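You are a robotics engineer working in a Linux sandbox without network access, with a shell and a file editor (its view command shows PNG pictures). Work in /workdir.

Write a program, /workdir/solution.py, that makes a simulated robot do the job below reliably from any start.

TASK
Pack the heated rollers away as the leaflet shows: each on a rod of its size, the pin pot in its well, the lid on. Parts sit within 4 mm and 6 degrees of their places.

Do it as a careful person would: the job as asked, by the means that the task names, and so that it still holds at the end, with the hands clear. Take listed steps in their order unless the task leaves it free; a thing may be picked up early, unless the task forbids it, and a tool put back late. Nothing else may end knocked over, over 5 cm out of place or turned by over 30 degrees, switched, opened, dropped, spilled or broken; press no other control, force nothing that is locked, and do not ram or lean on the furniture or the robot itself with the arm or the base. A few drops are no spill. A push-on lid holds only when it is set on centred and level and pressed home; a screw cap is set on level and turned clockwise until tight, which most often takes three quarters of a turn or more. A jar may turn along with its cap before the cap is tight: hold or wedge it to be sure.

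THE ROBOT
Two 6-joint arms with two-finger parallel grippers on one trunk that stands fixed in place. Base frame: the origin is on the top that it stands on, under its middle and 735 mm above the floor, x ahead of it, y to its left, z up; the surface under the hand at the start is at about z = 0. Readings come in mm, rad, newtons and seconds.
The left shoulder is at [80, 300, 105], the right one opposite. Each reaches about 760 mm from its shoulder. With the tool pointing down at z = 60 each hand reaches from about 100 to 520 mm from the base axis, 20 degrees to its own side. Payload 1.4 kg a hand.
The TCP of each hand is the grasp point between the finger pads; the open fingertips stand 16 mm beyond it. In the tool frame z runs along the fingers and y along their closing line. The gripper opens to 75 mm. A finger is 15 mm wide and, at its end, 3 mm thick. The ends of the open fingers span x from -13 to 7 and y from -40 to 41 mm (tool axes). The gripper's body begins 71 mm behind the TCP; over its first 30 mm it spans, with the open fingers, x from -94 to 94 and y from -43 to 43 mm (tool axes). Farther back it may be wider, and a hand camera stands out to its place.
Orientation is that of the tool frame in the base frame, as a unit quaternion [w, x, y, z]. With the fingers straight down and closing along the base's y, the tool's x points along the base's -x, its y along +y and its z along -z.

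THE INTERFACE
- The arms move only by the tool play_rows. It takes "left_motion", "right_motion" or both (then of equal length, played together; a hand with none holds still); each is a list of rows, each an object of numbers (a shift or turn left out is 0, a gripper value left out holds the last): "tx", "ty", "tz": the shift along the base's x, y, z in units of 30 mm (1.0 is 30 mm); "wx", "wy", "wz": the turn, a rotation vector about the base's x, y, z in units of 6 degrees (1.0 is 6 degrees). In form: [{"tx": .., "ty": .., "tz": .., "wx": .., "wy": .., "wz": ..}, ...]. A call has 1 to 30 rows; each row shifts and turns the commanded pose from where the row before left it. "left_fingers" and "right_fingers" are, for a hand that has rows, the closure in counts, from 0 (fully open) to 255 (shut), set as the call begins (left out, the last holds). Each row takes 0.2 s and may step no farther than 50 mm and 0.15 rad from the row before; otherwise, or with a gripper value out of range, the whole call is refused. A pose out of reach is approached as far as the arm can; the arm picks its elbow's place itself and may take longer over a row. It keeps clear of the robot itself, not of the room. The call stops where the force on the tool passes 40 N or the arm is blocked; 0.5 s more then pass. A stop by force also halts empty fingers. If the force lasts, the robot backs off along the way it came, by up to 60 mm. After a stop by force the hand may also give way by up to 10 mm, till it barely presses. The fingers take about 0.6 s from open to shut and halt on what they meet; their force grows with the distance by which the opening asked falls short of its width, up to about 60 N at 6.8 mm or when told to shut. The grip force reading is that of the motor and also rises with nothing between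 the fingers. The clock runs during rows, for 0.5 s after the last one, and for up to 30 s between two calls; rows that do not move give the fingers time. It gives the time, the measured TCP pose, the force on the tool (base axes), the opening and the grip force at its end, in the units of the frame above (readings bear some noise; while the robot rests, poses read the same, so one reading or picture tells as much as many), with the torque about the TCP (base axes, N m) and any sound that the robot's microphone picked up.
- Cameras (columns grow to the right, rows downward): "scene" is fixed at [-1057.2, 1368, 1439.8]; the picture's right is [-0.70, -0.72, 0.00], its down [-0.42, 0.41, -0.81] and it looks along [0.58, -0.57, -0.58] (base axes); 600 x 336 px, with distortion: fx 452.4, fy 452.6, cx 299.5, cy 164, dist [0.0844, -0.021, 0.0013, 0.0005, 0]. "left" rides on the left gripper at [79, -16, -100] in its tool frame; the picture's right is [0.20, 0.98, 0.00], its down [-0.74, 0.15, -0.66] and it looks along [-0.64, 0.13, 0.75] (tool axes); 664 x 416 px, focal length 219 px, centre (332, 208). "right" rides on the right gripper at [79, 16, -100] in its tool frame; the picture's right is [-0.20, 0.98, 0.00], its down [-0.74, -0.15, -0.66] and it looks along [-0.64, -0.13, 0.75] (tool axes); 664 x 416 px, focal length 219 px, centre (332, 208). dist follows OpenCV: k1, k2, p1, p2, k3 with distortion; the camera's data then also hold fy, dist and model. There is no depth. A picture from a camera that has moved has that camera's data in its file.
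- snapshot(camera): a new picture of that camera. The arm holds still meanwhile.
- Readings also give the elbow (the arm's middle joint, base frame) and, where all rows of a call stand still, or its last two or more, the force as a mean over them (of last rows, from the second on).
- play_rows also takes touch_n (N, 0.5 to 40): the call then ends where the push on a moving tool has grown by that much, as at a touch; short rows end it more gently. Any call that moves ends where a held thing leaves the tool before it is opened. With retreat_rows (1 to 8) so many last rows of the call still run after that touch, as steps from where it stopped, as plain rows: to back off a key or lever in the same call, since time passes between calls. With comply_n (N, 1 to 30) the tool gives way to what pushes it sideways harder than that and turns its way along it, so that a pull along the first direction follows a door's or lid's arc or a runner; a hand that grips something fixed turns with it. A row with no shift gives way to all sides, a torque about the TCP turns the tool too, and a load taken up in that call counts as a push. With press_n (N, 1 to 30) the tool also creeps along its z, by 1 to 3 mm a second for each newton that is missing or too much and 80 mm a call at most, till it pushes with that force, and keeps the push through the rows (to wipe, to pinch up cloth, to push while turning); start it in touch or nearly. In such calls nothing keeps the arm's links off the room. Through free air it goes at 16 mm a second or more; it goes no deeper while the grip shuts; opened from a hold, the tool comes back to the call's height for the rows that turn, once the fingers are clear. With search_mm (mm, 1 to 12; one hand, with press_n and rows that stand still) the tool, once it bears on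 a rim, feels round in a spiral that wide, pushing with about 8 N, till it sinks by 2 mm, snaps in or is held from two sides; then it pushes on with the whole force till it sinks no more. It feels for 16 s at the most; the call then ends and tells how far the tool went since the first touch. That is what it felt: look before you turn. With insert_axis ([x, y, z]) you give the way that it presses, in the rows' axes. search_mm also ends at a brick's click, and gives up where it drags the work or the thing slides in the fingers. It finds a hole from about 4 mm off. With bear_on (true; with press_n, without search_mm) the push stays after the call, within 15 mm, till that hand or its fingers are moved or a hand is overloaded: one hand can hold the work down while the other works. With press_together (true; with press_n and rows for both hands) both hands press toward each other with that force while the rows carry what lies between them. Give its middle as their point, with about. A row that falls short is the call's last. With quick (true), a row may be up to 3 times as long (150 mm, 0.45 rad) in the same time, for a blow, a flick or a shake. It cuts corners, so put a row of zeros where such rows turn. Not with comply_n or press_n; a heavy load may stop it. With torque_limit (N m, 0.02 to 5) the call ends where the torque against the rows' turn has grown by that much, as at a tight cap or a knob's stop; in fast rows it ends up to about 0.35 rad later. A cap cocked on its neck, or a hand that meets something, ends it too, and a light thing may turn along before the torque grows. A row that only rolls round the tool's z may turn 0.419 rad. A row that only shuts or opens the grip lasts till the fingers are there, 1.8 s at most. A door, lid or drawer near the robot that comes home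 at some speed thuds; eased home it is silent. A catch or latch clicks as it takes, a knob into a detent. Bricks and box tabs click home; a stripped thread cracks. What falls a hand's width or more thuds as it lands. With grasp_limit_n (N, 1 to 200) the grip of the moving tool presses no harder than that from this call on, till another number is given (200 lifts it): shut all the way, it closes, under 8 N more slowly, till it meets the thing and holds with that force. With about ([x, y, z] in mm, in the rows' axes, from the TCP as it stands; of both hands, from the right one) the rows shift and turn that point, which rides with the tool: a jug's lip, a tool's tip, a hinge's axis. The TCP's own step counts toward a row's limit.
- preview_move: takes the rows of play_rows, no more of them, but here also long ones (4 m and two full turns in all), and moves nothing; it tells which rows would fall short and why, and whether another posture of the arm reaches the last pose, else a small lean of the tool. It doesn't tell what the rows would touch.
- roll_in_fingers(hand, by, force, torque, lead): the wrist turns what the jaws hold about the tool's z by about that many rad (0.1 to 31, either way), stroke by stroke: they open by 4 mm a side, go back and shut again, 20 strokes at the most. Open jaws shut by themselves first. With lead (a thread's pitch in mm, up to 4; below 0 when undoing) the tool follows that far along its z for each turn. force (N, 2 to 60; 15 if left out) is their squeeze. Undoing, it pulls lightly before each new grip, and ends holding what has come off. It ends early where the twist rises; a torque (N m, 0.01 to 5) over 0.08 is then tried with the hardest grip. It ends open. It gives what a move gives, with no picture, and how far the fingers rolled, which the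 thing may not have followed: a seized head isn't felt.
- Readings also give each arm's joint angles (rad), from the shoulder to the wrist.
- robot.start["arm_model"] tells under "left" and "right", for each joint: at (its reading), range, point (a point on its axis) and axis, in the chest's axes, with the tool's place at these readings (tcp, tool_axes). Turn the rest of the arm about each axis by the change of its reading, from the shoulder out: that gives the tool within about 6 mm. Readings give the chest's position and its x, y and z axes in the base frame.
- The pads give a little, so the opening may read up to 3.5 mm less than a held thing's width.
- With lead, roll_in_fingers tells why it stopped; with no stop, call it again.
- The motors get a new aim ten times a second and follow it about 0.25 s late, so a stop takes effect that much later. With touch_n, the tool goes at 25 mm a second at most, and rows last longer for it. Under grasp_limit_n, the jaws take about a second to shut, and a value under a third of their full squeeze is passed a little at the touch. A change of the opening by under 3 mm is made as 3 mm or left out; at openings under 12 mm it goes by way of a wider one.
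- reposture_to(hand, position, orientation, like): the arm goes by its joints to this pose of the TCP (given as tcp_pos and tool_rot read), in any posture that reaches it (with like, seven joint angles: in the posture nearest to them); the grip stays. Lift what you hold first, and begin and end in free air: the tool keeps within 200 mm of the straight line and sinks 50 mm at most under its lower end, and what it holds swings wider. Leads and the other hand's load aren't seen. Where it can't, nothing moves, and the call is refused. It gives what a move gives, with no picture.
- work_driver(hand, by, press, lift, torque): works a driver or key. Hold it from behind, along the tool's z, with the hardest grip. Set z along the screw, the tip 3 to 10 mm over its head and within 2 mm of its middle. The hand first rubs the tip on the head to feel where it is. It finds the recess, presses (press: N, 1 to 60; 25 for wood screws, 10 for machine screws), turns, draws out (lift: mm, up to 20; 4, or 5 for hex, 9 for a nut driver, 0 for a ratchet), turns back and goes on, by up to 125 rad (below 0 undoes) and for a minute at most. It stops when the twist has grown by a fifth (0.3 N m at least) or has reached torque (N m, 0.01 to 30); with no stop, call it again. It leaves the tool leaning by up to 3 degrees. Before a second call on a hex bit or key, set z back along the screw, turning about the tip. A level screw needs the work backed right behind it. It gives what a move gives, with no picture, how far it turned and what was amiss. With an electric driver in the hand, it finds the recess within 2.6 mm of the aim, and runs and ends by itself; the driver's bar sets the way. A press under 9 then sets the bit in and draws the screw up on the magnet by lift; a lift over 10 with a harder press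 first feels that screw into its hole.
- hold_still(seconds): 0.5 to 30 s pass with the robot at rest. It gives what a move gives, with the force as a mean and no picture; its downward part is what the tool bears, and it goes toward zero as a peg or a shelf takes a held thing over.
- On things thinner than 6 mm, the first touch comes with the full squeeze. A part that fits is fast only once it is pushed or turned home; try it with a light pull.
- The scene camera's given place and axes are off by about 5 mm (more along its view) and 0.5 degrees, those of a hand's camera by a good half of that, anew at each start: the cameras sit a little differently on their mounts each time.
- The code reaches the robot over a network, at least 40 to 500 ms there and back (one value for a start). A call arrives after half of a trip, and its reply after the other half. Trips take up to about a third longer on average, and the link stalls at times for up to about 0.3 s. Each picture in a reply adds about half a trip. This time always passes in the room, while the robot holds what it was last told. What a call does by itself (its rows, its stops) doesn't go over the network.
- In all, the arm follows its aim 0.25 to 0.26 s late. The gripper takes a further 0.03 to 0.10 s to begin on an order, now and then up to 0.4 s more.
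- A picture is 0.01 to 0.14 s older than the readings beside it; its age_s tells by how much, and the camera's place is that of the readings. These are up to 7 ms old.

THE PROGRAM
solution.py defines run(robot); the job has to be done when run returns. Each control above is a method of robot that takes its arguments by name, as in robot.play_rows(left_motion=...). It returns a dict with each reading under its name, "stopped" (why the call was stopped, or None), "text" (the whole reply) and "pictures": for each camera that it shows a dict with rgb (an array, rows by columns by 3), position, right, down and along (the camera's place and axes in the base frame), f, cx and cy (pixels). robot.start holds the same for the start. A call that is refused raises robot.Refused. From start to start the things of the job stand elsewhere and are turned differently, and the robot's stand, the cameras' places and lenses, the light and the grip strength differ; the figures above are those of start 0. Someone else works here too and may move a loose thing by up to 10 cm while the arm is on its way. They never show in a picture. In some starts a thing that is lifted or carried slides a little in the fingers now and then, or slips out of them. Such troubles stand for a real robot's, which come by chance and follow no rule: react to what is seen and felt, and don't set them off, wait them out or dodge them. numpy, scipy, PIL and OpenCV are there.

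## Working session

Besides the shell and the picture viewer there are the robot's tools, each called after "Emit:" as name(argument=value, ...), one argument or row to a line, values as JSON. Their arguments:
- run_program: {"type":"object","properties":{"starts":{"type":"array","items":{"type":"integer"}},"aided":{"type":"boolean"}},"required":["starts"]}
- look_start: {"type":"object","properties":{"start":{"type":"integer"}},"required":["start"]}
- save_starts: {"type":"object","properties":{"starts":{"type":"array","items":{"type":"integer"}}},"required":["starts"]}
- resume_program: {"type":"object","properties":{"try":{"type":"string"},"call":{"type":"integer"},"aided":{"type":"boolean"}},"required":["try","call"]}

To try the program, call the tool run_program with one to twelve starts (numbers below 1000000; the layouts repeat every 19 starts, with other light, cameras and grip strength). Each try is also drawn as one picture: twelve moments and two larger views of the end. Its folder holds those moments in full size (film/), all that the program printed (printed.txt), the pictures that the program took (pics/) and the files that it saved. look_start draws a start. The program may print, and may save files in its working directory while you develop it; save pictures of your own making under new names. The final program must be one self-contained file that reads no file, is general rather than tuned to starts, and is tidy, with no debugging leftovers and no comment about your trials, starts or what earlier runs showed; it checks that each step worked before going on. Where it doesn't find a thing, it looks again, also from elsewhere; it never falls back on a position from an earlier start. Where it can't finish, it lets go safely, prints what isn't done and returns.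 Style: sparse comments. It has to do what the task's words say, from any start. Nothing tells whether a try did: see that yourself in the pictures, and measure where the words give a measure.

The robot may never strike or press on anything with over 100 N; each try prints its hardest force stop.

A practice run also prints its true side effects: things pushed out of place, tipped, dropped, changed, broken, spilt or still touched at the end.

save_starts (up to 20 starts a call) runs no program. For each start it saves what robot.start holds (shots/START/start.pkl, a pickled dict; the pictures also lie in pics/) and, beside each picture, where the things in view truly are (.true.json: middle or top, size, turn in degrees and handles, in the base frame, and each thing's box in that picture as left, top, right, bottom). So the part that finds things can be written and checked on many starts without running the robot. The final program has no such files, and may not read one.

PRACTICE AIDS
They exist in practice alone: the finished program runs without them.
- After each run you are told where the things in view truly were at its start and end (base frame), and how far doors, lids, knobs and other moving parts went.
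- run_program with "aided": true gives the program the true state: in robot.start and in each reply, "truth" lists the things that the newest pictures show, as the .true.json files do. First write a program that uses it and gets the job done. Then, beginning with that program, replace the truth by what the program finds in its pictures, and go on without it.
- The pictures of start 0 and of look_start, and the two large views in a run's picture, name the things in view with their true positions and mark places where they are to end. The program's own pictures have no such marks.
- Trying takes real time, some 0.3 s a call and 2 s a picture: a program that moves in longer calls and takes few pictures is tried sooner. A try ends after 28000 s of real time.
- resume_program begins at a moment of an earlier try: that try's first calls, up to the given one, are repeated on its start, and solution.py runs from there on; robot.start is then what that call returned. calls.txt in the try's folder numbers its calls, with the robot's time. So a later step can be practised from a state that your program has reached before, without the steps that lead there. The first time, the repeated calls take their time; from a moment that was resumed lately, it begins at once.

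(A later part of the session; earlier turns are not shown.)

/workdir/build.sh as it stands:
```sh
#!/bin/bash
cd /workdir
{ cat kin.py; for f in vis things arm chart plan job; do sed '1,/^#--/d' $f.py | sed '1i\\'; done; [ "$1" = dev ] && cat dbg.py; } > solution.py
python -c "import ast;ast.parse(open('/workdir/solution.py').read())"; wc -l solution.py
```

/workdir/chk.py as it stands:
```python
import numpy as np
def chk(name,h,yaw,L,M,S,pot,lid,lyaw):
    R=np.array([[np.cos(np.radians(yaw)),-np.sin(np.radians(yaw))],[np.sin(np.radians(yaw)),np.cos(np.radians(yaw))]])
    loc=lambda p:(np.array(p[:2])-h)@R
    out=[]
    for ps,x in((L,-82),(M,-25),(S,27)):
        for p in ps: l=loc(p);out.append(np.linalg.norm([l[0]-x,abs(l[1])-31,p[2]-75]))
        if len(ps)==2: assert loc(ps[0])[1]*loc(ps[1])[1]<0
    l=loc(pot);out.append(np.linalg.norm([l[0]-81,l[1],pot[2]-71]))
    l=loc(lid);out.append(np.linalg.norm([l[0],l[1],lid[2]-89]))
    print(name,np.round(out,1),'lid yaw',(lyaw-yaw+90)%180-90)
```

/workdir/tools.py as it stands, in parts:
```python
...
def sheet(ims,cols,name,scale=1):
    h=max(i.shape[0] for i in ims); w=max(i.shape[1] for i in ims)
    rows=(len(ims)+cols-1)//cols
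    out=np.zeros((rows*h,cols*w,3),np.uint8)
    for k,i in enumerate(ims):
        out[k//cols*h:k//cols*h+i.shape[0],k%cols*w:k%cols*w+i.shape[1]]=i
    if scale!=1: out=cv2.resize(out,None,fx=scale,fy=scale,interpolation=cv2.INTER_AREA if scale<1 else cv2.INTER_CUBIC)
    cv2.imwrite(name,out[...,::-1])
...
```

View /workdir/v/a.png

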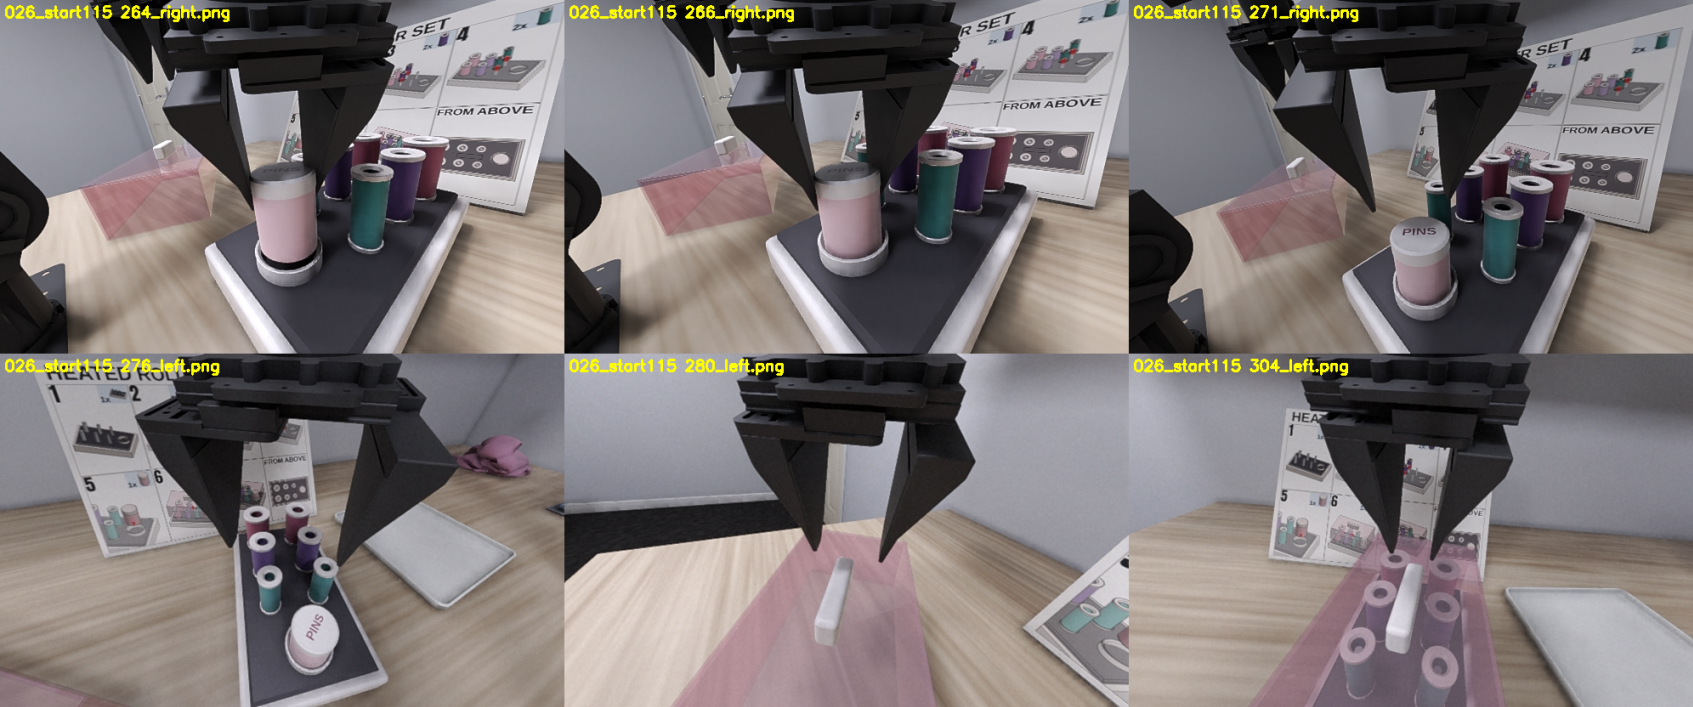

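View /workdir/v/b.png

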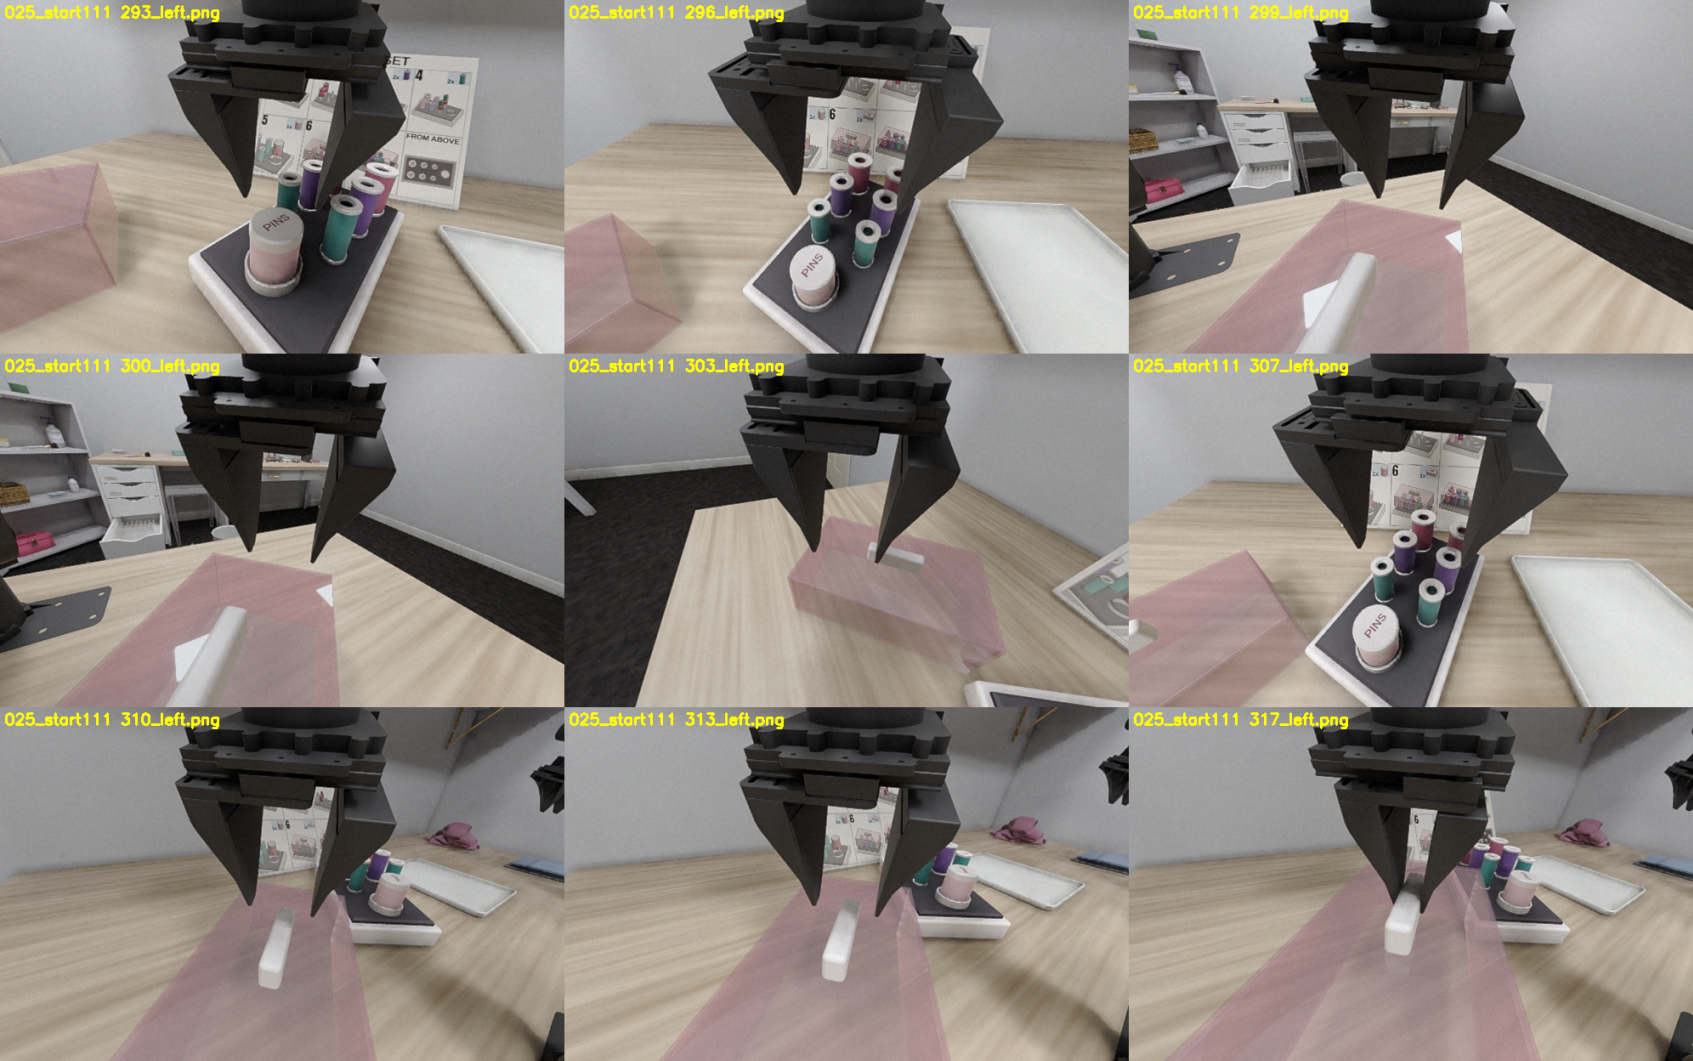

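Emit:
run_program(
  starts=[5003,5004,5005,5006,5007,5008,5009,5010,5011,5012,5013,5014],
)

```text
start 5003: the program ran to its end; ended at 636 s after 314 calls; force stops 0; side effects: none; picture: runs/027_start5003/film.png
truly, at the start (base frame, mm): roller heater middle [351.0, 80.0, 48.0], turned 140.0 degrees; large hair roller middle [410.0, -194.0, 35.0], turned -91.0 degrees; large hair roller middle [275.0, -315.0, 22.0], turned -169.0 degrees; medium hair roller middle [405.0, -330.0, 35.0], turned -91.0 degrees; medium hair roller middle [336.0, -192.0, 35.0], turned -91.0 degrees; small hair roller middle [413.0, -262.0, 35.0], turned -91.0 degrees; small hair roller middle [266.0, -207.0, 17.0], turned -11.0 degrees; hair pin pot middle [344.0, -289.0, 31.0], turned -91.0 degrees; roller heater lid middle [290.0, 380.0, 53.0], turned 139.0 degrees; roller tray middle [339.0, -258.0, 8.0], turned -91.0 degrees; roller leaflet middle [617.0, 118.0, 133.0], turned -89.0 degrees
truly, at the end (base frame, mm): roller heater middle [351.0, 80.0, 48.0], turned 140.0 degrees; large hair roller middle [395.0, 4.0, 75.0], turned -63.0 degrees; large hair roller middle [434.0, 52.0, 75.0], turned 106.0 degrees; medium hair roller middle [350.0, 40.0, 75.0], turned -37.0 degrees; medium hair roller middle [390.0, 88.0, 75.0], turned -64.0 degrees; small hair roller middle [312.0, 74.0, 75.0], turned -43.0 degrees; small hair roller middle [350.0, 121.0, 75.0], turned 130.0 degrees; hair pin pot middle [288.0, 132.0, 71.0], turned 18.0 degrees; roller heater lid middle [351.0, 81.0, 89.0], turned 140.0 degrees; roller tray middle [339.0, -258.0, 8.0], turned -91.0 degrees
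truly, parts that move: pink gift box left lid wing turns from 90 (shut) to 0 (open) degrees: 0 at the start, 0 to 0 on the way, 0 at the end
Setback: the pin pot cannot be seen where expected.
The rollers and the pin pot are packed and the lid is on.

start 5004: the program ran to its end; ended at 534 s after 290 calls; force stops 0; side effects: none; picture: runs/027_start5004/film.png
truly, at the start (base frame, mm): roller heater middle [351.0, 30.0, 48.0], turned -95.0 degrees; large hair roller middle [408.0, -194.0, 35.0], turned -90.0 degrees; large hair roller middle [276.0, -318.0, 22.0], turned -168.0 degrees; medium hair roller middle [406.0, -330.0, 35.0], turned -90.0 degrees; medium hair roller middle [334.0, -194.0, 35.0], turned -90.0 degrees; small hair roller middle [412.0, -262.0, 35.0], turned -90.0 degrees; small hair roller middle [264.0, -210.0, 17.0], turned -10.0 degrees; hair pin pot middle [344.0, -290.0, 31.0], turned -90.0 degrees; roller heater lid middle [237.0, 330.0, 53.0], turned -103.0 degrees; roller tray middle [338.0, -260.0, 8.0], turned -90.0 degrees; roller leaflet middle [622.0, 64.0, 133.0], turned -88.0 degrees
truly, at the end (base frame, mm): roller heater middle [351.0, 30.0, 48.0], turned -95.0 degrees; large hair roller middle [327.0, 114.0, 75.0], turned -31.0 degrees; large hair roller middle [388.0, 109.0, 75.0], turned -153.0 degrees; medium hair roller middle [385.0, 53.0, 75.0], turned -44.0 degrees; medium hair roller middle [322.0, 57.0, 75.0], turned -41.0 degrees; small hair roller middle [318.0, 5.0, 75.0], turned -29.0 degrees; small hair roller middle [380.0, 0.0, 75.0], turned 175.0 degrees; hair pin pot middle [344.0, -51.0, 71.0], turned -56.0 degrees; roller heater lid middle [351.0, 29.0, 89.0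], turned 85.0 degrees; roller tray middle [338.0, -260.0, 8.0], turned -90.0 degrees
The rollers and the pin pot are packed and the lid is on.

start 5005: the program ran to its end; ended at 537 s after 285 calls; force stops 0; side effects: none; picture: runs/027_start5005/film.png
truly, at the start (base frame, mm): roller heater middle [322.0, 8.0, 48.0], turned -177.0 degrees; large hair roller middle [408.0, -194.0, 35.0], turned -90.0 degrees; large hair roller middle [276.0, -318.0, 22.0], turned -168.0 degrees; medium hair roller middle [406.0, -330.0, 35.0], turned -90.0 degrees; medium hair roller middle [334.0, -194.0, 35.0], turned -90.0 degrees; small hair roller middle [412.0, -262.0, 35.0], turned -90.0 degrees; small hair roller middle [264.0, -210.0, 17.0], turned -10.0 degrees; hair pin pot middle [344.0, -290.0, 31.0], turned -90.0 degrees; roller heater lid middle [295.0, 359.0, 53.0], turned -64.0 degrees; roller tray middle [338.0, -260.0, 8.0], turned -90.0 degrees; roller leaflet middle [627.0, -4.0, 133.0], turned -89.0 degrees
truly, at the end (base frame, mm): roller heater middle [322.0, 8.0, 48.0], turned -177.0 degrees; large hair roller middle [405.0, -19.0, 75.0], turned -64.0 degrees; large hair roller middle [402.0, 43.0, 75.0], turned -132.0 degrees; medium hair roller middle [344.0, 40.0, 75.0], turned -43.0 degrees; medium hair roller middle [348.0, -22.0, 75.0], turned -92.0 degrees; small hair roller middle [296.0, -25.0, 75.0], turned -32.0 degrees; small hair roller middle [293.0, 37.0, 75.0], turned 108.0 degrees; hair pin pot middle [241.0, 2.0, 71.0], turned -50.0 degrees; roller heater lid middle [322.0, 7.0, 89.0], turned 3.0 degrees; roller tray middle [338.0, -260.0, 8.0], turned -90.0 degrees
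Setback: the lid has slipped out of the fingers.
Setback: the lid is not where it was.
The rollers and the pin pot are packed and the lid is on.

start 5006: the program ran to its end; ended at 510 s after 283 calls; force stops 0; side effects: none; picture: runs/027_start5006/film.png
truly, at the start (base frame, mm): roller heater middle [252.0, 5.0, 48.0], turned -4.0 degrees; large hair roller middle [399.0, -176.0, 35.0], turned -84.0 degrees; large hair roller middle [281.0, -314.0, 22.0], turned -162.0 degrees; medium hair roller middle [412.0, -312.0, 35.0], turned -84.0 degrees; medium hair roller middle [325.0, -185.0, 35.0], turned -84.0 degrees; small hair roller middle [410.0, -244.0, 35.0], turned -84.0 degrees; small hair roller middle [257.0, -208.0, 17.0], turned -4.0 degrees; hair pin pot middle [346.0, -279.0, 31.0], turned -84.0 degrees; roller heater lid middle [361.0, 382.0, 53.0], turned 74.0 degrees; roller tray middle [337.0, -250.0, 8.0], turned -84.0 degrees; roller leaflet middle [607.0, -95.0, 133.0], turned -94.0 degrees
truly, at the end (base frame, mm): roller heater middle [252.0, 5.0, 48.0], turned -4.0 degrees; large hair roller middle [168.0, -21.0, 75.0], turned -19.0 degrees; large hair roller middle [173.0, 41.0, 75.0], turned 177.0 degrees; medium hair roller middle [229.0, 38.0, 75.0], turned -51.0 degrees; medium hair roller middle [225.0, -25.0, 75.0], turned -66.0 degrees; small hair roller middle [278.0, -28.0, 75.0], turned -41.0 degrees; small hair roller middle [281.0, 34.0, 75.0], turned 86.0 degrees; hair pin pot middle [333.0, -2.0, 71.0], turned -33.0 degrees; roller heater lid middle [252.0, 5.0, 89.0], turned -4.0 degrees; roller tray middle [336.0, -250.0, 8.0], turned -84.0 degrees
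The rollers and the pin pot are packed and the lid is on.

start 5007: the program ran to its end; ended at 576 s after 285 calls; force stops 0; side effects: none; picture: runs/027_start5007/film.png
truly, at the start (base frame, mm): roller heater middle [284.0, 171.0, 48.0], turned -175.0 degrees; large hair roller middle [351.0, -93.0, 35.0], turned -88.0 degrees; large hair roller middle [222.0, -221.0, 22.0], turned -166.0 degrees; medium hair roller middle [352.0, -229.0, 35.0], turned -88.0 degrees; medium hair roller middle [277.0, -95.0, 35.0], turned -88.0 degrees; small hair roller middle [357.0, -161.0, 35.0], turned -88.0 degrees; small hair roller middle [207.0, -113.0, 17.0], turned -8.0 degrees; hair pin pot middle [289.0, -191.0, 31.0], turned -88.0 degrees; roller heater lid middle [256.0, 418.0, 53.0], turned 49.0 degrees; roller leaflet middle [545.0, 169.0, 133.0], turned -95.0 degrees; roller tray middle [283.0, -161.0, 8.0], turned -88.0 degrees
truly, at the end (base frame, mm): roller heater middle [284.0, 171.0, 48.0], turned -175.0 degrees; large hair roller middle [362.0, 210.0, 75.0], turned -34.0 degrees; large hair roller middle [368.0, 148.0, 75.0], turned 116.0 degrees; medium hair roller middle [312.0, 143.0, 75.0], turned -22.0 degrees; medium hair roller middle [306.0, 205.0, 75.0], turned -46.0 degrees; small hair roller middle [260.0, 137.0, 75.0], turned -45.0 degrees; small hair roller middle [254.0, 199.0, 75.0], turned -160.0 degrees; hair pin pot middle [203.0, 163.0, 71.0], turned -46.0 degrees; roller heater lid middle [283.0, 171.0, 89.0], turned 5.0 degrees; roller tray middle [282.0, -161.0, 8.0], turned -88.0 degrees; folded shorts middle [94.0, -745.0, 24.0], turned -89.0 degrees; folded shorts middle [86.0, -748.0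, 8.0], turned -91.0 degrees; roller leaflet middle [545.0, 169.0, 133.0], turned -95.0 degrees; pink pyjama shorts middle [472.0, -759.0, 34.0], its own corners (two of the hem, then the upper outer ends) [[426.0, -749.0, 1.0], [435.0, -878.0, 1.0], [539.0, -877.0, 6.0], [565.0, -729.0, 2.0]], the middle of its top edge [492.0, -835.0, 1.0], 18% lying open
The rollers and the pin pot are packed and the lid is on.

start 5008: the program ran to its end; ended at 479 s after 269 calls; force stops 0; side effects: none; picture: runs/027_start5008/film.png
truly, at the start (base frame, mm): roller heater middle [243.0, 25.0, 48.0], turned 29.0 degrees; large hair roller middle [408.0, -194.0, 35.0], turned -90.0 degrees; large hair roller middle [276.0, -318.0, 22.0], turned -168.0 degrees; medium hair roller middle [406.0, -330.0, 35.0], turned -90.0 degrees; medium hair roller middle [334.0, -194.0, 35.0], turned -90.0 degrees; small hair roller middle [412.0, -262.0, 35.0], turned -90.0 degrees; small hair roller middle [264.0, -210.0, 17.0], turned -10.0 degrees; hair pin pot middle [344.0, -290.0, 31.0], turned -90.0 degrees; roller heater lid middle [313.0, 348.0, 53.0], turned 178.0 degrees; roller tray middle [338.0, -260.0, 8.0], turned -90.0 degrees; roller leaflet middle [605.0, -8.0, 133.0], turned -85.0 degrees
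truly, at the end (base frame, mm): roller heater middle [243.0, 25.0, 48.0], turned 29.0 degrees; large hair roller middle [157.0, 12.0, 75.0], turned -20.0 degrees; large hair roller middle [187.0, -43.0, 75.0], turned 180.0 degrees; medium hair roller middle [206.0, 39.0, 75.0], turned -16.0 degrees; medium hair roller middle [236.0, -15.0, 75.0], turned -55.0 degrees; small hair roller middle [282.0, 12.0, 75.0], turned -28.0 degrees; small hair roller middle [251.0, 66.0, 75.0], turned 96.0 degrees; hair pin pot middle [314.0, 65.0, 71.0], turned -33.0 degrees; roller heater lid middle [243.0, 24.0, 89.0], turned -151.0 degrees; roller tray middle [338.0, -260.0, 8.0], turned -90.0 degrees
The rollers and the pin pot are packed and the lid is on.

start 5009: the program ran to its end; ended at 555 s after 296 calls; force stops 0; side effects: none; picture: runs/027_start5009/film.png
truly, at the start (base frame, mm): roller heater middle [357.0, 75.0, 48.0], turned 156.0 degrees; large hair roller middle [408.0, -144.0, 35.0], turned -90.0 degrees; large hair roller middle [276.0, -268.0, 22.0], turned -168.0 degrees; medium hair roller middle [406.0, -280.0, 35.0], turned -90.0 degrees; medium hair roller middle [334.0, -144.0, 35.0], turned -90.0 degrees; small hair roller middle [412.0, -212.0, 35.0], turned -90.0 degrees; small hair roller middle [264.0, -160.0, 17.0], turned -10.0 degrees; hair pin pot middle [344.0, -240.0, 31.0], turned -90.0 degrees; roller heater lid middle [364.0, 414.0, 53.0], turned 151.0 degrees; roller tray middle [338.0, -210.0, 8.0], turned -90.0 degrees; roller leaflet middle [620.0, 69.0, 133.0], turned -92.0 degrees
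truly, at the end (base frame, mm): roller heater middle [357.0, 75.0, 48.0], turned 156.0 degrees; large hair roller middle [420.0, 13.0, 75.0], turned -40.0 degrees; large hair roller middle [444.0, 69.0, 75.0], turned 139.0 degrees; medium hair roller middle [393.0, 92.0, 75.0], turned -49.0 degrees; medium hair roller middle [368.0, 36.0, 75.0], turned -72.0 degrees; small hair roller middle [320.0, 57.0, 75.0], turned -54.0 degrees; small hair roller middle [345.0, 115.0, 75.0], turned 126.0 degrees; hair pin pot middle [283.0, 107.0, 71.0], turned -36.0 degrees; roller heater lid middle [358.0, 75.0, 89.0], turned 156.0 degrees; roller tray middle [338.0, -210.0, 8.0], turned -90.0 degrees; folded shorts middle [144.0, -795.0, 24.0], turned -89.0 degrees; folded shorts middle [136.0, -798.0, 8.0], turned -91.0 degrees
The rollers and the pin pot are packed and the lid is on.

start 5010: the program ran to its end; ended at 584 s after 369 calls; force stops 0; side effects: none; picture: runs/027_start5010/film.png
truly, at the start (base frame, mm): roller heater middle [365.0, -18.0, 48.0], turned 18.0 degrees; large hair roller middle [407.0, -250.0, 35.0], turned -91.0 degrees; large hair roller middle [274.0, -372.0, 22.0], turned -169.0 degrees; medium hair roller middle [404.0, -386.0, 35.0], turned -91.0 degrees; medium hair roller middle [333.0, -249.0, 35.0], turned -91.0 degrees; small hair roller middle [411.0, -318.0, 35.0], turned -91.0 degrees; small hair roller middle [263.0, -264.0, 17.0], turned -11.0 degrees; hair pin pot middle [342.0, -345.0, 31.0], turned -91.0 degrees; roller heater lid middle [271.0, 287.0, 53.0], turned -124.0 degrees; roller tray middle [337.0, -315.0, 8.0], turned -91.0 degrees; roller leaflet middle [623.0, -30.0, 133.0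], turned -90.0 degrees
truly, at the end (base frame, mm): roller heater middle [365.0, -18.0, 48.0], turned 18.0 degrees; large hair roller middle [296.0, -73.0, 75.0], turned -33.0 degrees; large hair roller middle [278.0, -14.0, 75.0], turned 153.0 degrees; medium hair roller middle [331.0, 4.0, 75.0], turned -42.0 degrees; medium hair roller middle [351.0, -56.0, 75.0], turned -63.0 degrees; small hair roller middle [401.0, -39.0, 75.0], turned -50.0 degrees; small hair roller middle [381.0, 19.0, 75.0], turned 93.0 degrees; hair pin pot middle [443.0, 7.0, 71.0], turned -27.0 degrees; roller heater lid middle [365.0, -19.0, 89.0], turned -162.0 degrees; roller tray middle [336.0, -315.0, 8.0], turned -90.0 degrees
Setback: the pin pot cannot be seen where expected.
Setback: the pin pot cannot be seen where expected.
Setback: the pin pot cannot be seen where expected.
Setback: the pin pot cannot be seen where expected.
Setback: the pin pot cannot be seen where expected.
The rollers and the pin pot are packed and the lid is on.

start 5011: the program ran to its end; ended at 575 s after 310 calls; force stops 0; side effects: none; picture: runs/027_start5011/film.png
truly, at the start (base frame, mm): roller heater middle [296.0, 66.0, 48.0], turned -18.0 degrees; large hair roller middle [402.0, -188.0, 35.0], turned -86.0 degrees; large hair roller middle [278.0, -320.0, 22.0], turned -164.0 degrees; medium hair roller middle [409.0, -324.0, 35.0], turned -86.0 degrees; medium hair roller middle [328.0, -193.0, 35.0], turned -86.0 degrees; small hair roller middle [410.0, -256.0, 35.0], turned -86.0 degrees; small hair roller middle [259.0, -213.0, 17.0], turned -6.0 degrees; hair pin pot middle [344.0, -288.0, 31.0], turned -86.0 degrees; roller heater lid middle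 [251.0, 367.0, 53.0], turned -112.0 degrees; roller tray middle [336.0, -259.0, 8.0], turned -86.0 degrees; roller leaflet middle [603.0, 3.0, 133.0], turned -86.0 degrees
truly, at the end (base frame, mm): roller heater middle [296.0, 66.0, 48.0], turned -18.0 degrees; large hair roller middle [208.0, 63.0, 75.0], turned -28.0 degrees; large hair roller middle [228.0, 122.0, 75.0], turned 96.0 degrees; medium hair roller middle [282.0, 103.0, 75.0], turned -20.0 degrees; medium hair roller middle [263.0, 44.0, 75.0], turned -38.0 degrees; small hair roller middle [312.0, 28.0, 75.0], turned -41.0 degrees; small hair roller middle [331.0, 87.0, 75.0], turned 103.0 degrees; hair pin pot middle [372.0, 41.0, 71.0], turned -51.0 degrees; roller heater lid middle [297.0, 66.0, 89.0], turned 162.0 degrees; roller tray middle [336.0, -259.0, 8.0], turned -86.0 degrees
Setback: the lid has slipped out of the fingers.
Setback: the lid has slipped out of the fingers.
The rollers and the pin pot are packed and the lid is on.

start 5012: the program ran to its end; ended at 587 s after 278 calls; force stops 0; side effects: none; picture: runs/027_start5012/film.png
truly, at the start (base frame, mm): roller heater middle [319.0, 130.0, 48.0], turned -107.0 degrees; large hair roller middle [408.0, -94.0, 35.0], turned -90.0 degrees; large hair roller middle [276.0, -218.0, 22.0], turned -168.0 degrees; medium hair roller middle [406.0, -230.0, 35.0], turned -90.0 degrees; medium hair roller middle [334.0, -94.0, 35.0], turned -90.0 degrees; small hair roller middle [412.0, -162.0, 35.0], turned -90.0 degrees; small hair roller middle [264.0, -110.0, 17.0], turned -10.0 degrees; hair pin pot middle [344.0, -190.0, 31.0], turned -90.0 degrees; roller heater lid middle [331.0,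 444.0, 53.0], turned -46.0 degrees; roller tray middle [338.0, -160.0, 8.0], turned -90.0 degrees; roller leaflet middle [611.0, 218.0, 133.0], turned -93.0 degrees
truly, at the end (base frame, mm): roller heater middle [319.0, 130.0, 48.0], turned -107.0 degrees; large hair roller middle [373.0, 199.0, 75.0], turned -57.0 degrees; large hair roller middle [313.0, 218.0, 75.0], turned -119.0 degrees; medium hair roller middle [298.0, 163.0, 75.0], turned -37.0 degrees; medium hair roller middle [356.0, 145.0, 75.0], turned -52.0 degrees; small hair roller middle [281.0, 113.0, 75.0], turned -48.0 degrees; small hair roller middle [341.0, 96.0, 75.0], turned 74.0 degrees; hair pin pot middle [295.0, 52.0, 71.0], turned -30.0 degrees; roller heater lid middle [319.0, 130.0, 89.0], turned -107.0 degrees; roller tray middle [339.0, -161.0, 8.0], turned -90.0 degrees; folded shorts middle [144.0, -745.0, 24.0], turned -89.0 degrees; folded shorts middle [136.0, -748.0, 8.0], turned -91.0 degrees; roller leaflet middle [611.0, 218.0, 133.0], turned -93.0 degrees
The rollers and the pin pot are packed and the lid is on.

start 5013: the program ran to its end; ended at 501 s after 267 calls; force stops 0; side effects: none; picture: runs/027_start5013/film.png
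truly, at the start (base frame, mm): roller heater middle [359.0, 236.0, 48.0], turned 151.0 degrees; large hair roller middle [398.0, 0.0, 35.0], turned -91.0 degrees; large hair roller middle [264.0, -122.0, 22.0], turned -169.0 degrees; medium hair roller middle [394.0, -136.0, 35.0], turned -91.0 degrees; medium hair roller middle [324.0, 1.0, 35.0], turned -91.0 degrees; small hair roller middle [401.0, -68.0, 35.0], turned -91.0 degrees; small hair roller middle [254.0, -14.0, 17.0], turned -11.0 degrees; hair pin pot middle [333.0, -95.0, 31.0], turned -91.0 degrees; roller heater lid middle [216.0, 554.0, 53.0], turned 139.0 degrees; roller leaflet middle [628.0, 184.0, 133.0], turned -91.0 degrees; roller tray middle [327.0, -65.0, 8.0], turned -91.0 degrees; pink pyjama shorts middle [522.0, -659.0, 34.0], its own corners (two of the hem, then the upper outer ends) [[476.0, -649.0, 1.0], [485.0, -778.0, 1.0], [589.0, -777.0, 6.0], [615.0, -629.0, 2.0]], the middle of its top edge [542.0, -735.0, 1.0], 18% lying open; folded shorts middle [136.0, -648.0, 8.0], turned -91.0 degrees; folded shorts middle [144.0, -645.0, 24.0], turned -89.0 degrees
truly, at the end (base frame, mm): roller heater middle [359.0, 236.0, 48.0], turned 151.0 degrees; large hair roller middle [415.0, 170.0, 75.0], turned -43.0 degrees; large hair roller middle [445.0, 224.0, 75.0], turned 137.0 degrees; medium hair roller middle [395.0, 251.0, 75.0], turned -54.0 degrees; medium hair roller middle [365.0, 196.0, 75.0], turned -59.0 degrees; small hair roller middle [320.0, 223.0, 75.0], turned -54.0 degrees; small hair roller middle [349.0, 276.0, 75.0], turned 91.0 degrees; hair pin pot middle [287.0, 276.0, 71.0], turned -17.0 degrees; roller heater lid middle [359.0, 236.0, 89.0],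 turned -28.0 degrees; folded shorts middle [144.0, -645.0, 24.0], turned -89.0 degrees; folded shorts middle [136.0, -648.0, 8.0], turned -91.0 degrees; pink pyjama shorts middle [522.0, -659.0, 34.0], its own corners (two of the hem, then the upper outer ends) [[476.0, -649.0, 1.0], [485.0, -778.0, 1.0], [589.0, -777.0, 6.0], [615.0, -629.0, 2.0]], the middle of its top edge [542.0, -735.0, 1.0], 18% lying open; roller tray middle [327.0, -65.0, 8.0], turned -91.0 degrees
The rollers and the pin pot are packed and the lid is on.

start 5014: the program ran to its end; ended at 483 s after 261 calls; force stops 0; side effects: none; picture: runs/027_start5014/film.png
truly, at the start (base frame, mm): roller heater middle [249.0, 24.0, 48.0], turned -65.0 degrees; large hair roller middle [408.0, -194.0, 35.0], turned -90.0 degrees; large hair roller middle [276.0, -318.0, 22.0], turned -168.0 degrees; medium hair roller middle [406.0, -330.0, 35.0], turned -90.0 degrees; medium hair roller middle [334.0, -194.0, 35.0], turned -90.0 degrees; small hair roller middle [412.0, -262.0, 35.0], turned -90.0 degrees; small hair roller middle [264.0, -210.0, 17.0], turned -10.0 degrees; hair pin pot middle [344.0, -290.0, 31.0], turned -90.0 degrees; roller heater lid middle [258.0, 359.0, 53.0], turned 118.0 degrees; roller tray middle [338.0, -260.0, 8.0], turned -90.0 degrees; roller leaflet middle [615.0, 46.0, 133.0], turned -92.0 degrees
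truly, at the end (base frame, mm): roller heater middle [249.0, 24.0, 48.0], turned -65.0 degrees; large hair roller middle [186.0, 84.0, 75.0], turned -26.0 degrees; large hair roller middle [242.0, 112.0, 75.0], turned -10.0 degrees; medium hair roller middle [211.0, 33.0, 75.0], turned -57.0 degrees; medium hair roller middle [267.0, 60.0, 75.0], turned -67.0 degrees; small hair roller middle [289.0, 13.0, 75.0], turned -51.0 degrees; small hair roller middle [233.0, -14.0, 75.0], turned 101.0 degrees; hair pin pot middle [284.0, -50.0, 71.0], turned -29.0 degrees; roller heater lid middle [249.0, 24.0, 89.0], turned 116.0 degrees; roller tray middle [338.0, -260.0, 8.0], turned -90.0 degrees
The rollers and the pin pot are packed and the lid is on.
```

```bash
cd /workdir; python - <<'E'
from chk import chk
chk(5003,[351,80],140,[[395,4,75],[434,52,75]],[[350,40,75],[390,88,75]],[[312,74,75],[350,121,75]],[288,132,71],[351,81,89],140)
chk(5004,[351,30],-95,[[327,114,75],[388,109,75]],[[385,53,75],[322,57,75]],[[318,5,75],[380,0,75]],[344,-51,71],[351,29,89],85)
chk(5005,[322,8],-177,[[405,-19,75],[402,43,75]],[[344,40,75],[348,-22,75]],[[296,-25,75],[293,37,75]],[241,2,71],[322,7,89],3)
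chk(5006,[252,5],-4,[[168,-21,75],[173,41,75]],[[229,38,75],[225,-25,75]],[[278,-28,75],[281,34,75]],[333,-2,71],[252,5,89],-4)
chk(5007,[284,171],-175,[[362,210,75],[368,148,75]],[[312,143,75],[306,205,75]],[[260,137,75],[254,199,75]],[203,163,71],[283,171,89],5)
chk(5008,[243,25],29,[[157,12,75],[187,-43,75]],[[206,39,75],[236,-15,75]],[[282,12,75],[251,66,75]],[314,65,71],[243,24,89],-151)
chk(5009,[357,75],156,[[420,13,75],[444,69,75]],[[393,92,75],[368,36,75]],[[320,57,75],[345,115,75]],[283,107,71],[358,75,89],156)
chk(5010,[365,-18],18,[[296,-73,75],[278,-14,75]],[[331,4,75],[351,-56,75]],[[401,-39,75],[381,19,75]],[443,7,71],[365,-19,89],-162)
chk(5011,[296,66],-18,[[208,63,75],[228,122,75]],[[282,103,75],[263,44,75]],[[312,28,75],[331,87,75]],[372,41,71],[297,66,89],162)
chk(5012,[319,130],-107,[[373,199,75],[313,218,75]],[[298,163,75],[356,145,75]],[[281,113,75],[341,96,75]],[295,52,71],[319,130,89],-107)
chk(5013,[359,236],151,[[415,170,75],[445,224,75]],[[395,251,75],[365,196,75]],[[320,223,75],[349,276,75]],[287,276,71],[359,236,89],-28)
chk(5014,[249,24],-65,[[186,84,75],[242,112,75]],[[211,33,75],[267,60,75]],[[289,13,75],[233,-14,75]],[284,-50,71],[249,24,89],116)
E
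ls runs/027_start5010/pics/*.png | wc -l;  python - <<'E'
import glob,os,cv2,numpy as np
from tools import sheet
run='027_start5010'
files=sorted([f for f in glob.glob('runs/'+run+'/pics/*.png') if not os.path.basename(f).startswith('000')],key=lambda f:int(os.path.basename(f).split('_')[0]))
ims=[]
for f in files[-58:-10]:
    im=np.ascontiguousarray(cv2.imread(f)[::-1,::-1,::-1]);cv2.putText(im,os.path.basename(f),(5,40),0,1.3,(255,255,0),3);ims.append(im)
sheet(ims,8,'v/a.png',.33)
E
```

```text
5003 [1.2 1.  0.3 0.3 1.7 0.3 1.  1. ] lid yaw 0
5004 [0.5 1.  1.2 0.7 0.8 0.6 0.3 1. ] lid yaw 0
5005 [0.6 0.4 1.4 0.7 0.9 0.7 1.8 1. ] lid yaw 0
5006 [0.8 0.9 0.4 0.8 1.2 0.1 1.4 0. ] lid yaw 0
5007 [1.4 0.8 0.8 1.  0.8 0.7 1.  1. ] lid yaw 0
5008 [0.8 1.3 1.  0.8 1.1 1.  0.7 1. ] lid yaw 0
5009 [0.8 1.1 1.3 0.9 0.7 0.7 0.9 1. ] lid yaw 0
5010 [0.6 0.6 0.7 0.8 0.8 0.8 1.  1. ] lid yaw 0
5011 [1.2 1.2 0.3 0.4 0.2 0.3 1.  1. ] lid yaw 0
5012 [0.5 0.6 1.3 0.2 0.5 0.9 0.6 0. ] lid yaw 0
5013 [1.1 1.  0.9 1.1 1.1 1.4 1.4 0. ] lid yaw 1
5014 [1.2 0.7 0.9 0.5 0.6 0.8 1.  0. ] lid yaw 1
137
```

View /workdir/v/a.png

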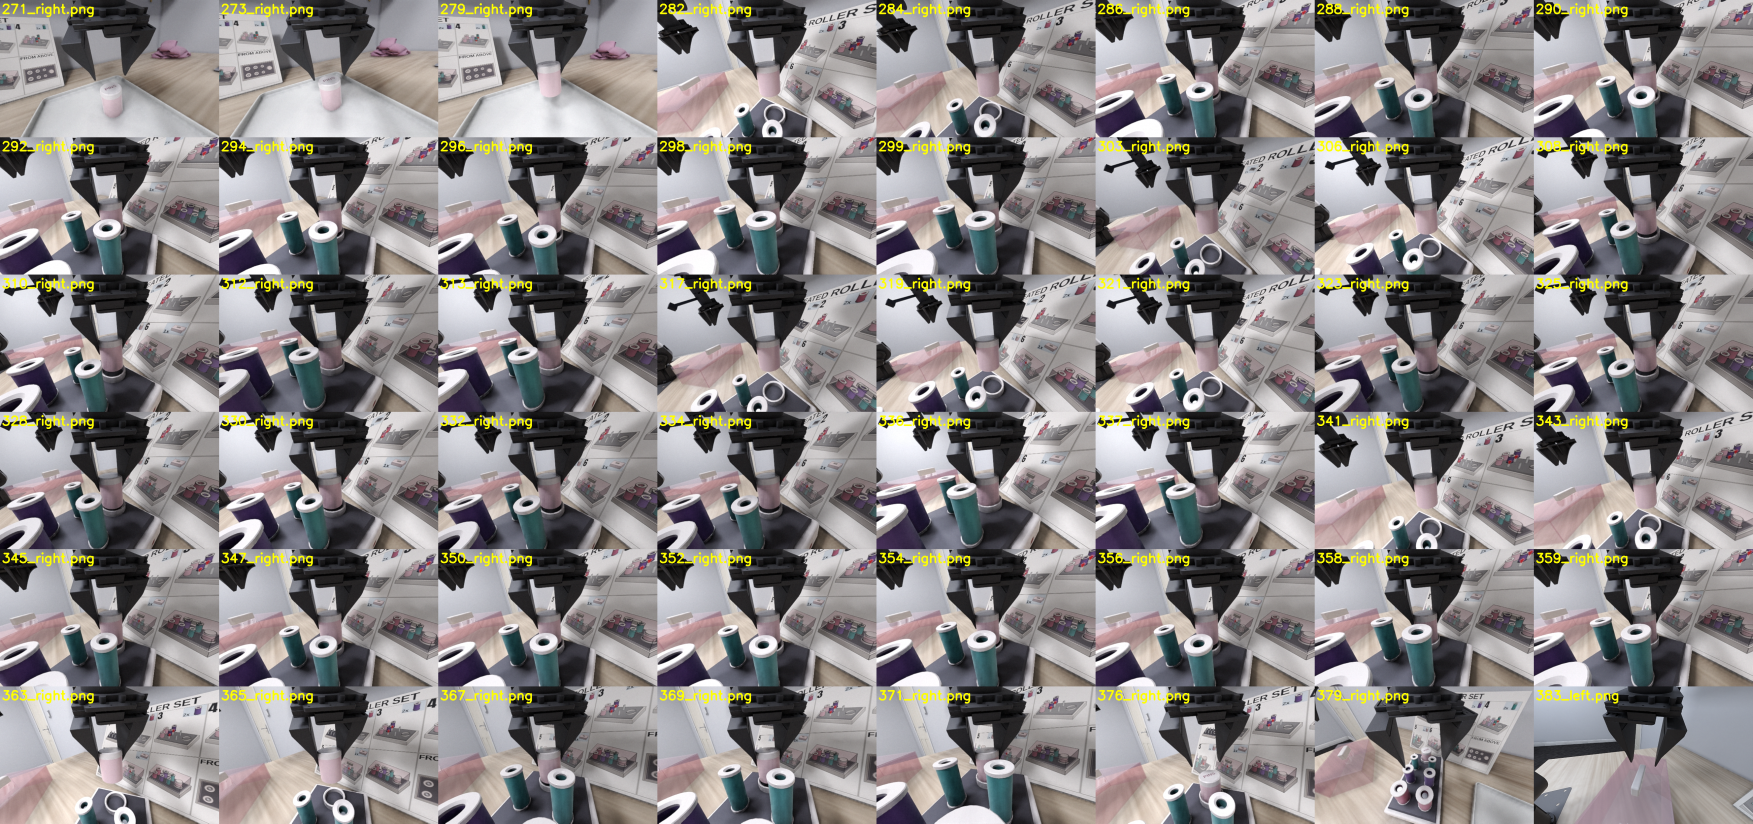

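```bash
cd /workdir; ./build.sh dev
```

```text
2039 solution.py
```

Emit:
run_program(
  starts=[5010,5003],
  aided=true,
)

```text
start 5010: the program ran to its end; ended at 443 s after 280 calls; force stops 0; side effects: none; picture: runs/028_start5010/film.png
truly, at the start (base frame, mm): roller heater middle [365.0, -18.0, 48.0], turned 18.0 degrees; large hair roller middle [407.0, -250.0, 35.0], turned -91.0 degrees; large hair roller middle [274.0, -372.0, 22.0], turned -169.0 degrees; medium hair roller middle [404.0, -386.0, 35.0], turned -91.0 degrees; medium hair roller middle [333.0, -249.0, 35.0], turned -91.0 degrees; small hair roller middle [411.0, -318.0, 35.0], turned -91.0 degrees; small hair roller middle [263.0, -264.0, 17.0], turned -11.0 degrees; hair pin pot middle [342.0, -345.0, 31.0], turned -91.0 degrees; roller heater lid middle [271.0, 287.0, 53.0], turned -124.0 degrees; roller tray middle [337.0, -315.0, 8.0], turned -91.0 degrees; roller leaflet middle [623.0, -30.0, 133.0], turned -90.0 degrees
truly, at the end (base frame, mm): roller heater middle [365.0, -18.0, 48.0], turned 18.0 degrees; large hair roller middle [296.0, -73.0, 75.0], turned -36.0 degrees; large hair roller middle [277.0, -14.0, 75.0], turned 139.0 degrees; medium hair roller middle [331.0, 4.0, 75.0], turned -39.0 degrees; medium hair roller middle [351.0, -56.0, 75.0], turned -63.0 degrees; small hair roller middle [400.0, -40.0, 75.0], turned -64.0 degrees; small hair roller middle [381.0, 19.0, 75.0], turned 95.0 degrees; hair pin pot middle [442.0, 6.0, 71.0], turned -22.0 degrees; roller heater lid middle [365.0, -18.0, 89.0], turned -162.0 degrees; roller tray middle [337.0, -315.0, 8.0], turned -90.0 degrees
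#79 Setback: the pin pot cannot be seen where expected.
#101 The rollers and the pin pot are packed and the lid is on.

start 5003: the program ran to its end; ended at 599 s after 307 calls; force stops 0; side effects: none; picture: runs/028_start5003/film.png
truly, at the start (base frame, mm): roller heater middle [351.0, 80.0, 48.0], turned 140.0 degrees; large hair roller middle [410.0, -194.0, 35.0], turned -91.0 degrees; large hair roller middle [275.0, -315.0, 22.0], turned -169.0 degrees; medium hair roller middle [405.0, -330.0, 35.0], turned -91.0 degrees; medium hair roller middle [336.0, -192.0, 35.0], turned -91.0 degrees; small hair roller middle [413.0, -262.0, 35.0], turned -91.0 degrees; small hair roller middle [266.0, -207.0, 17.0], turned -11.0 degrees; hair pin pot middle [344.0, -289.0, 31.0], turned -91.0 degrees; roller heater lid middle [290.0, 380.0, 53.0], turned 139.0 degrees; roller tray middle [339.0, -258.0, 8.0], turned -91.0 degrees; roller leaflet middle [617.0, 118.0, 133.0], turned -89.0 degrees
truly, at the end (base frame, mm): roller heater middle [351.0, 80.0, 48.0], turned 140.0 degrees; large hair roller middle [394.0, 4.0, 75.0], turned -46.0 degrees; large hair roller middle [434.0, 52.0, 75.0], turned 112.0 degrees; medium hair roller middle [391.0, 88.0, 75.0], turned -35.0 degrees; medium hair roller middle [351.0, 41.0, 75.0], turned -56.0 degrees; small hair roller middle [311.0, 74.0, 75.0], turned -26.0 degrees; small hair roller middle [350.0, 121.0, 75.0], turned 132.0 degrees; hair pin pot middle [290.0, 133.0, 71.0], turned -18.0 degrees; roller heater lid middle [352.0, 81.0, 89.0], turned 140.0 degrees; roller tray middle [339.0, -258.0, 8.0], turned -91.0 degrees
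truly, parts that move: pink gift box left lid wing turns from 90 (shut) to 0 (open) degrees: 0 at the start, 0 to 0 on the way, 0 at the end
#106 The rollers and the pin pot are packed and the lid is on.
```

```bash
cd /workdir; grep "^#\|^!!\|away" runs/028_start5010/log.txt | grep -A40 "^#68" | cut -c1-210 | head -44
```

```text
#68 pick r  pin 0.63/40 [ 336.5 -349.    71. ] tru[ 342. -344.   71.] inhand [ 6.8 -0.6 12.3] [-28.9   0.5] 
#69 insert r  hea 0.82/155 [361.9 -19.8   0. ] tru[365. -18.  48.] pin 0.71/45 [437.3   4.1 150.6] tru[439.   4. 152.] inhand [ 6.5 -0.4 12.1] [-30.7   0.3] 
#70 centre r  hea 0.83/161 [361.9 -20.4   0. ] tru[365. -18.  48.] pin 0.69/43 [440.1   3.1 133. ] tru[440.   3. 134.] inhand [ 6.3 -0.5 12.4] [-30.7   0.2] 
      away [ 0.1 -1.  63. ] tilt 0.8
#71 centre r  hea 0.71/95 [361.5 -20.4   0. ] tru[365. -18.  48.] pin 0.49/21 [437.6   0.9  85.8] tru[440.   2.  87.] inhand [ 7.4 -0.2 11.7] [-29.1   0.3] 
      away [-1.5 -2.3 15.8] tilt 1.3
#72 centre r  hea 0.79/114 [360.9 -20.    0. ] tru[365. -18.  48.] pin 0.54/25 [439.9   3.9  91. ] tru[442.   4.  92.] inhand [ 7.5 -0.2 11.4] [-29.2   0.1] 
      away [ 1.3 -0.1 21. ] tilt 0.5
#73 centre r  hea 0.76/105 [360.9 -19.7   0. ] tru[365. -18.  48.] pin 0.54/23 [436.1   2.7  86. ] tru[440.   4.  87.] inhand [ 8.2  0.2 10.5] [-29.5   0.2] 
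      away [-3.  -1.9 16. ] tilt 0.9
#74 centre r  hea 0.78/111 [361.5 -20.4   0. ] tru[365. -18.  48.] pin 0.54/24 [438.3   3.4  86.8] tru[441.   6.  88.] inhand [ 8.4  0.1 10.6] [-29.8   0.3] 
      away [-1.4 -0.2 16.8] tilt 0.6
#75 centre r  hea 0.76/103 [361.5 -20.7   0. ] tru[365. -18.  48.] pin 0.52/23 [439.3   4.3  86. ] tru[443.   8.  87.] inhand [ 8.8  0.4 10. ] [-29.8   0. ] 
      away [-0.3  1.4 16. ] tilt 0.3
#76 centre r  hea 0.77/101 [361.6 -21.4   0. ] tru[365. -18.  48.] pin 0.54/24 [440.3   2.9  86.7] tru[443.   6.  88.] inhand [ 8.6  0.3 10.2] [-29.5  -0.1] 
      away [ 0.8  0.4 16.7] tilt 0.2
#77 insert r  hea 0.71/89 [361.3 -21.3   0. ] tru[365. -18.  48.] pin pot MISSING 
#78 insert r  hea 0.72/89 [361.1 -21.3   0. ] tru[365. -18.  48.] pin pot MISSING 
!! Setback: the pin pot cannot be seen where expected.
#79 insert r  hea 0.84/147 [361.2 -20.6   0. ] tru[365. -18.  48.] pin 0.72/46 [441.    6.3 152.7] tru[441.   7. 154.] inhand [ 6.5 -0.4 12.1] [-30.7   0.2] 
#80 centre r  hea 0.82/157 [361.4 -20.5   0. ] tru[365. -18.  48.] pin 0.71/45 [438.    3.7 134.1] tru[439.   4. 135.] inhand [ 6.4 -0.5 12.2] [-30.7   0.1] 
      away [-1.7  0.2 64.1] tilt 0.7
#81 centre r  hea 0.73/100 [361.  -20.4   0. ] tru[365. -18.  48.] pin 0.53/23 [437.7   1.5  87.5] tru[440.   3.  89.] inhand [ 7.4 -0.3 11.7] [-29.1   0.3] 
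      away [-0.8 -1.4 17.5] tilt 1.8
#82 centre r  hea 0.78/114 [360.7 -20.2   0. ] tru[365. -18.  48.] pin 0.53/24 [438.1   4.9  91.3] tru[440.   5.  93.] inhand [ 7.4 -0.2 11.5] [-29.1   0.5] 
      away [-0.1  1.1 21.3] tilt 0.8
#83 centre r  hea 0.78/113 [361.4 -20.7   0. ] tru[365. -18.  48.] pin 0.52/24 [437.5   3.6  88.7] tru[440.   6.  90.] inhand [ 8.1 -0.  10.9] [-29.1   0.2] 
      away [-2.   0.7 18.8] tilt 0.4
#84 centre r  hea 0.80/111 [361.6 -21.    0. ] tru[365. -18.  48.] pin 0.52/25 [440.1   3.4  87.7] tru[443.   6.  89.] inhand [ 7.9  0.3 10.8] [-30.5   0.2] 
      away [ 0.2 -0.  17.7] tilt 1.5
#85 insert r  hea 0.69/84 [361.2 -21.3   0. ] tru[365. -18.  48.] pin 0.64/19 [439.4   3.   71.5] tru[442.   6.  72.] inhand [7.6 0.1 9.8] [-33.8  -0.5] 
      away [-1.2 -0.8  1.6] tilt 4.1
#86 insert r  hea 0.74/114 [361.2 -20.8   0. ] tru[365. -18.  48.] 
#87 inspect r  hea 0.82/252 [360.8 -20.7   0.1] tru[365. -18.  48.] 
#88 pick l  lid 0.73/136 [267.1 288.8   0.3] tru[271. 287.  53.] 
#89 pick l  lid 0.72/132 [265.9 289.5   0.3] tru[271. 287.  53.] 
#90 pick l  lid 0.59/78 [262.9 289.6  38.2] tru[268. 288.  91.] inhand [35.9 -0.2 95.5] [-20.3   0. ] 
#91 look l  hea 0.74/157 [358.7 -18.5   0. ] tru[365. -18.  48.] lid 0.64/84 [358.9 -18.6 126.9] tru[361. -10. 180.] inhand [36.2 -0.1 95.4] [-20.4  -0. ] 
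#92 look l  hea 0.74/152 [358.5 -17.8   0. ] tru[365. -18.  48.] lid 0.66/86 [356.8 -15.4 121.7] tru[360.  -7. 175.] inhand [36.3 -0.1 95.3] [-20.3  -0.1] 
#93 look l  hea 0.71/150 [357.7 -17.6  -0. ] tru[365. -18.  48.] lid 0.67/89 [360.3 -18.3 103.8] tru[365. -11. 157.] inhand [36.4 -0.2 95.3] [-20.4  -0.1] 
#94 look l  hea 0.69/130 [357.  -17.4  -0. ] tru[365. -18.  48.] lid 0.67/87 [358.3 -16.3  84. ] tru[365. -13. 138.] inhand [36.7 -0.2 95.1] [-20.3  -0.1] 
```

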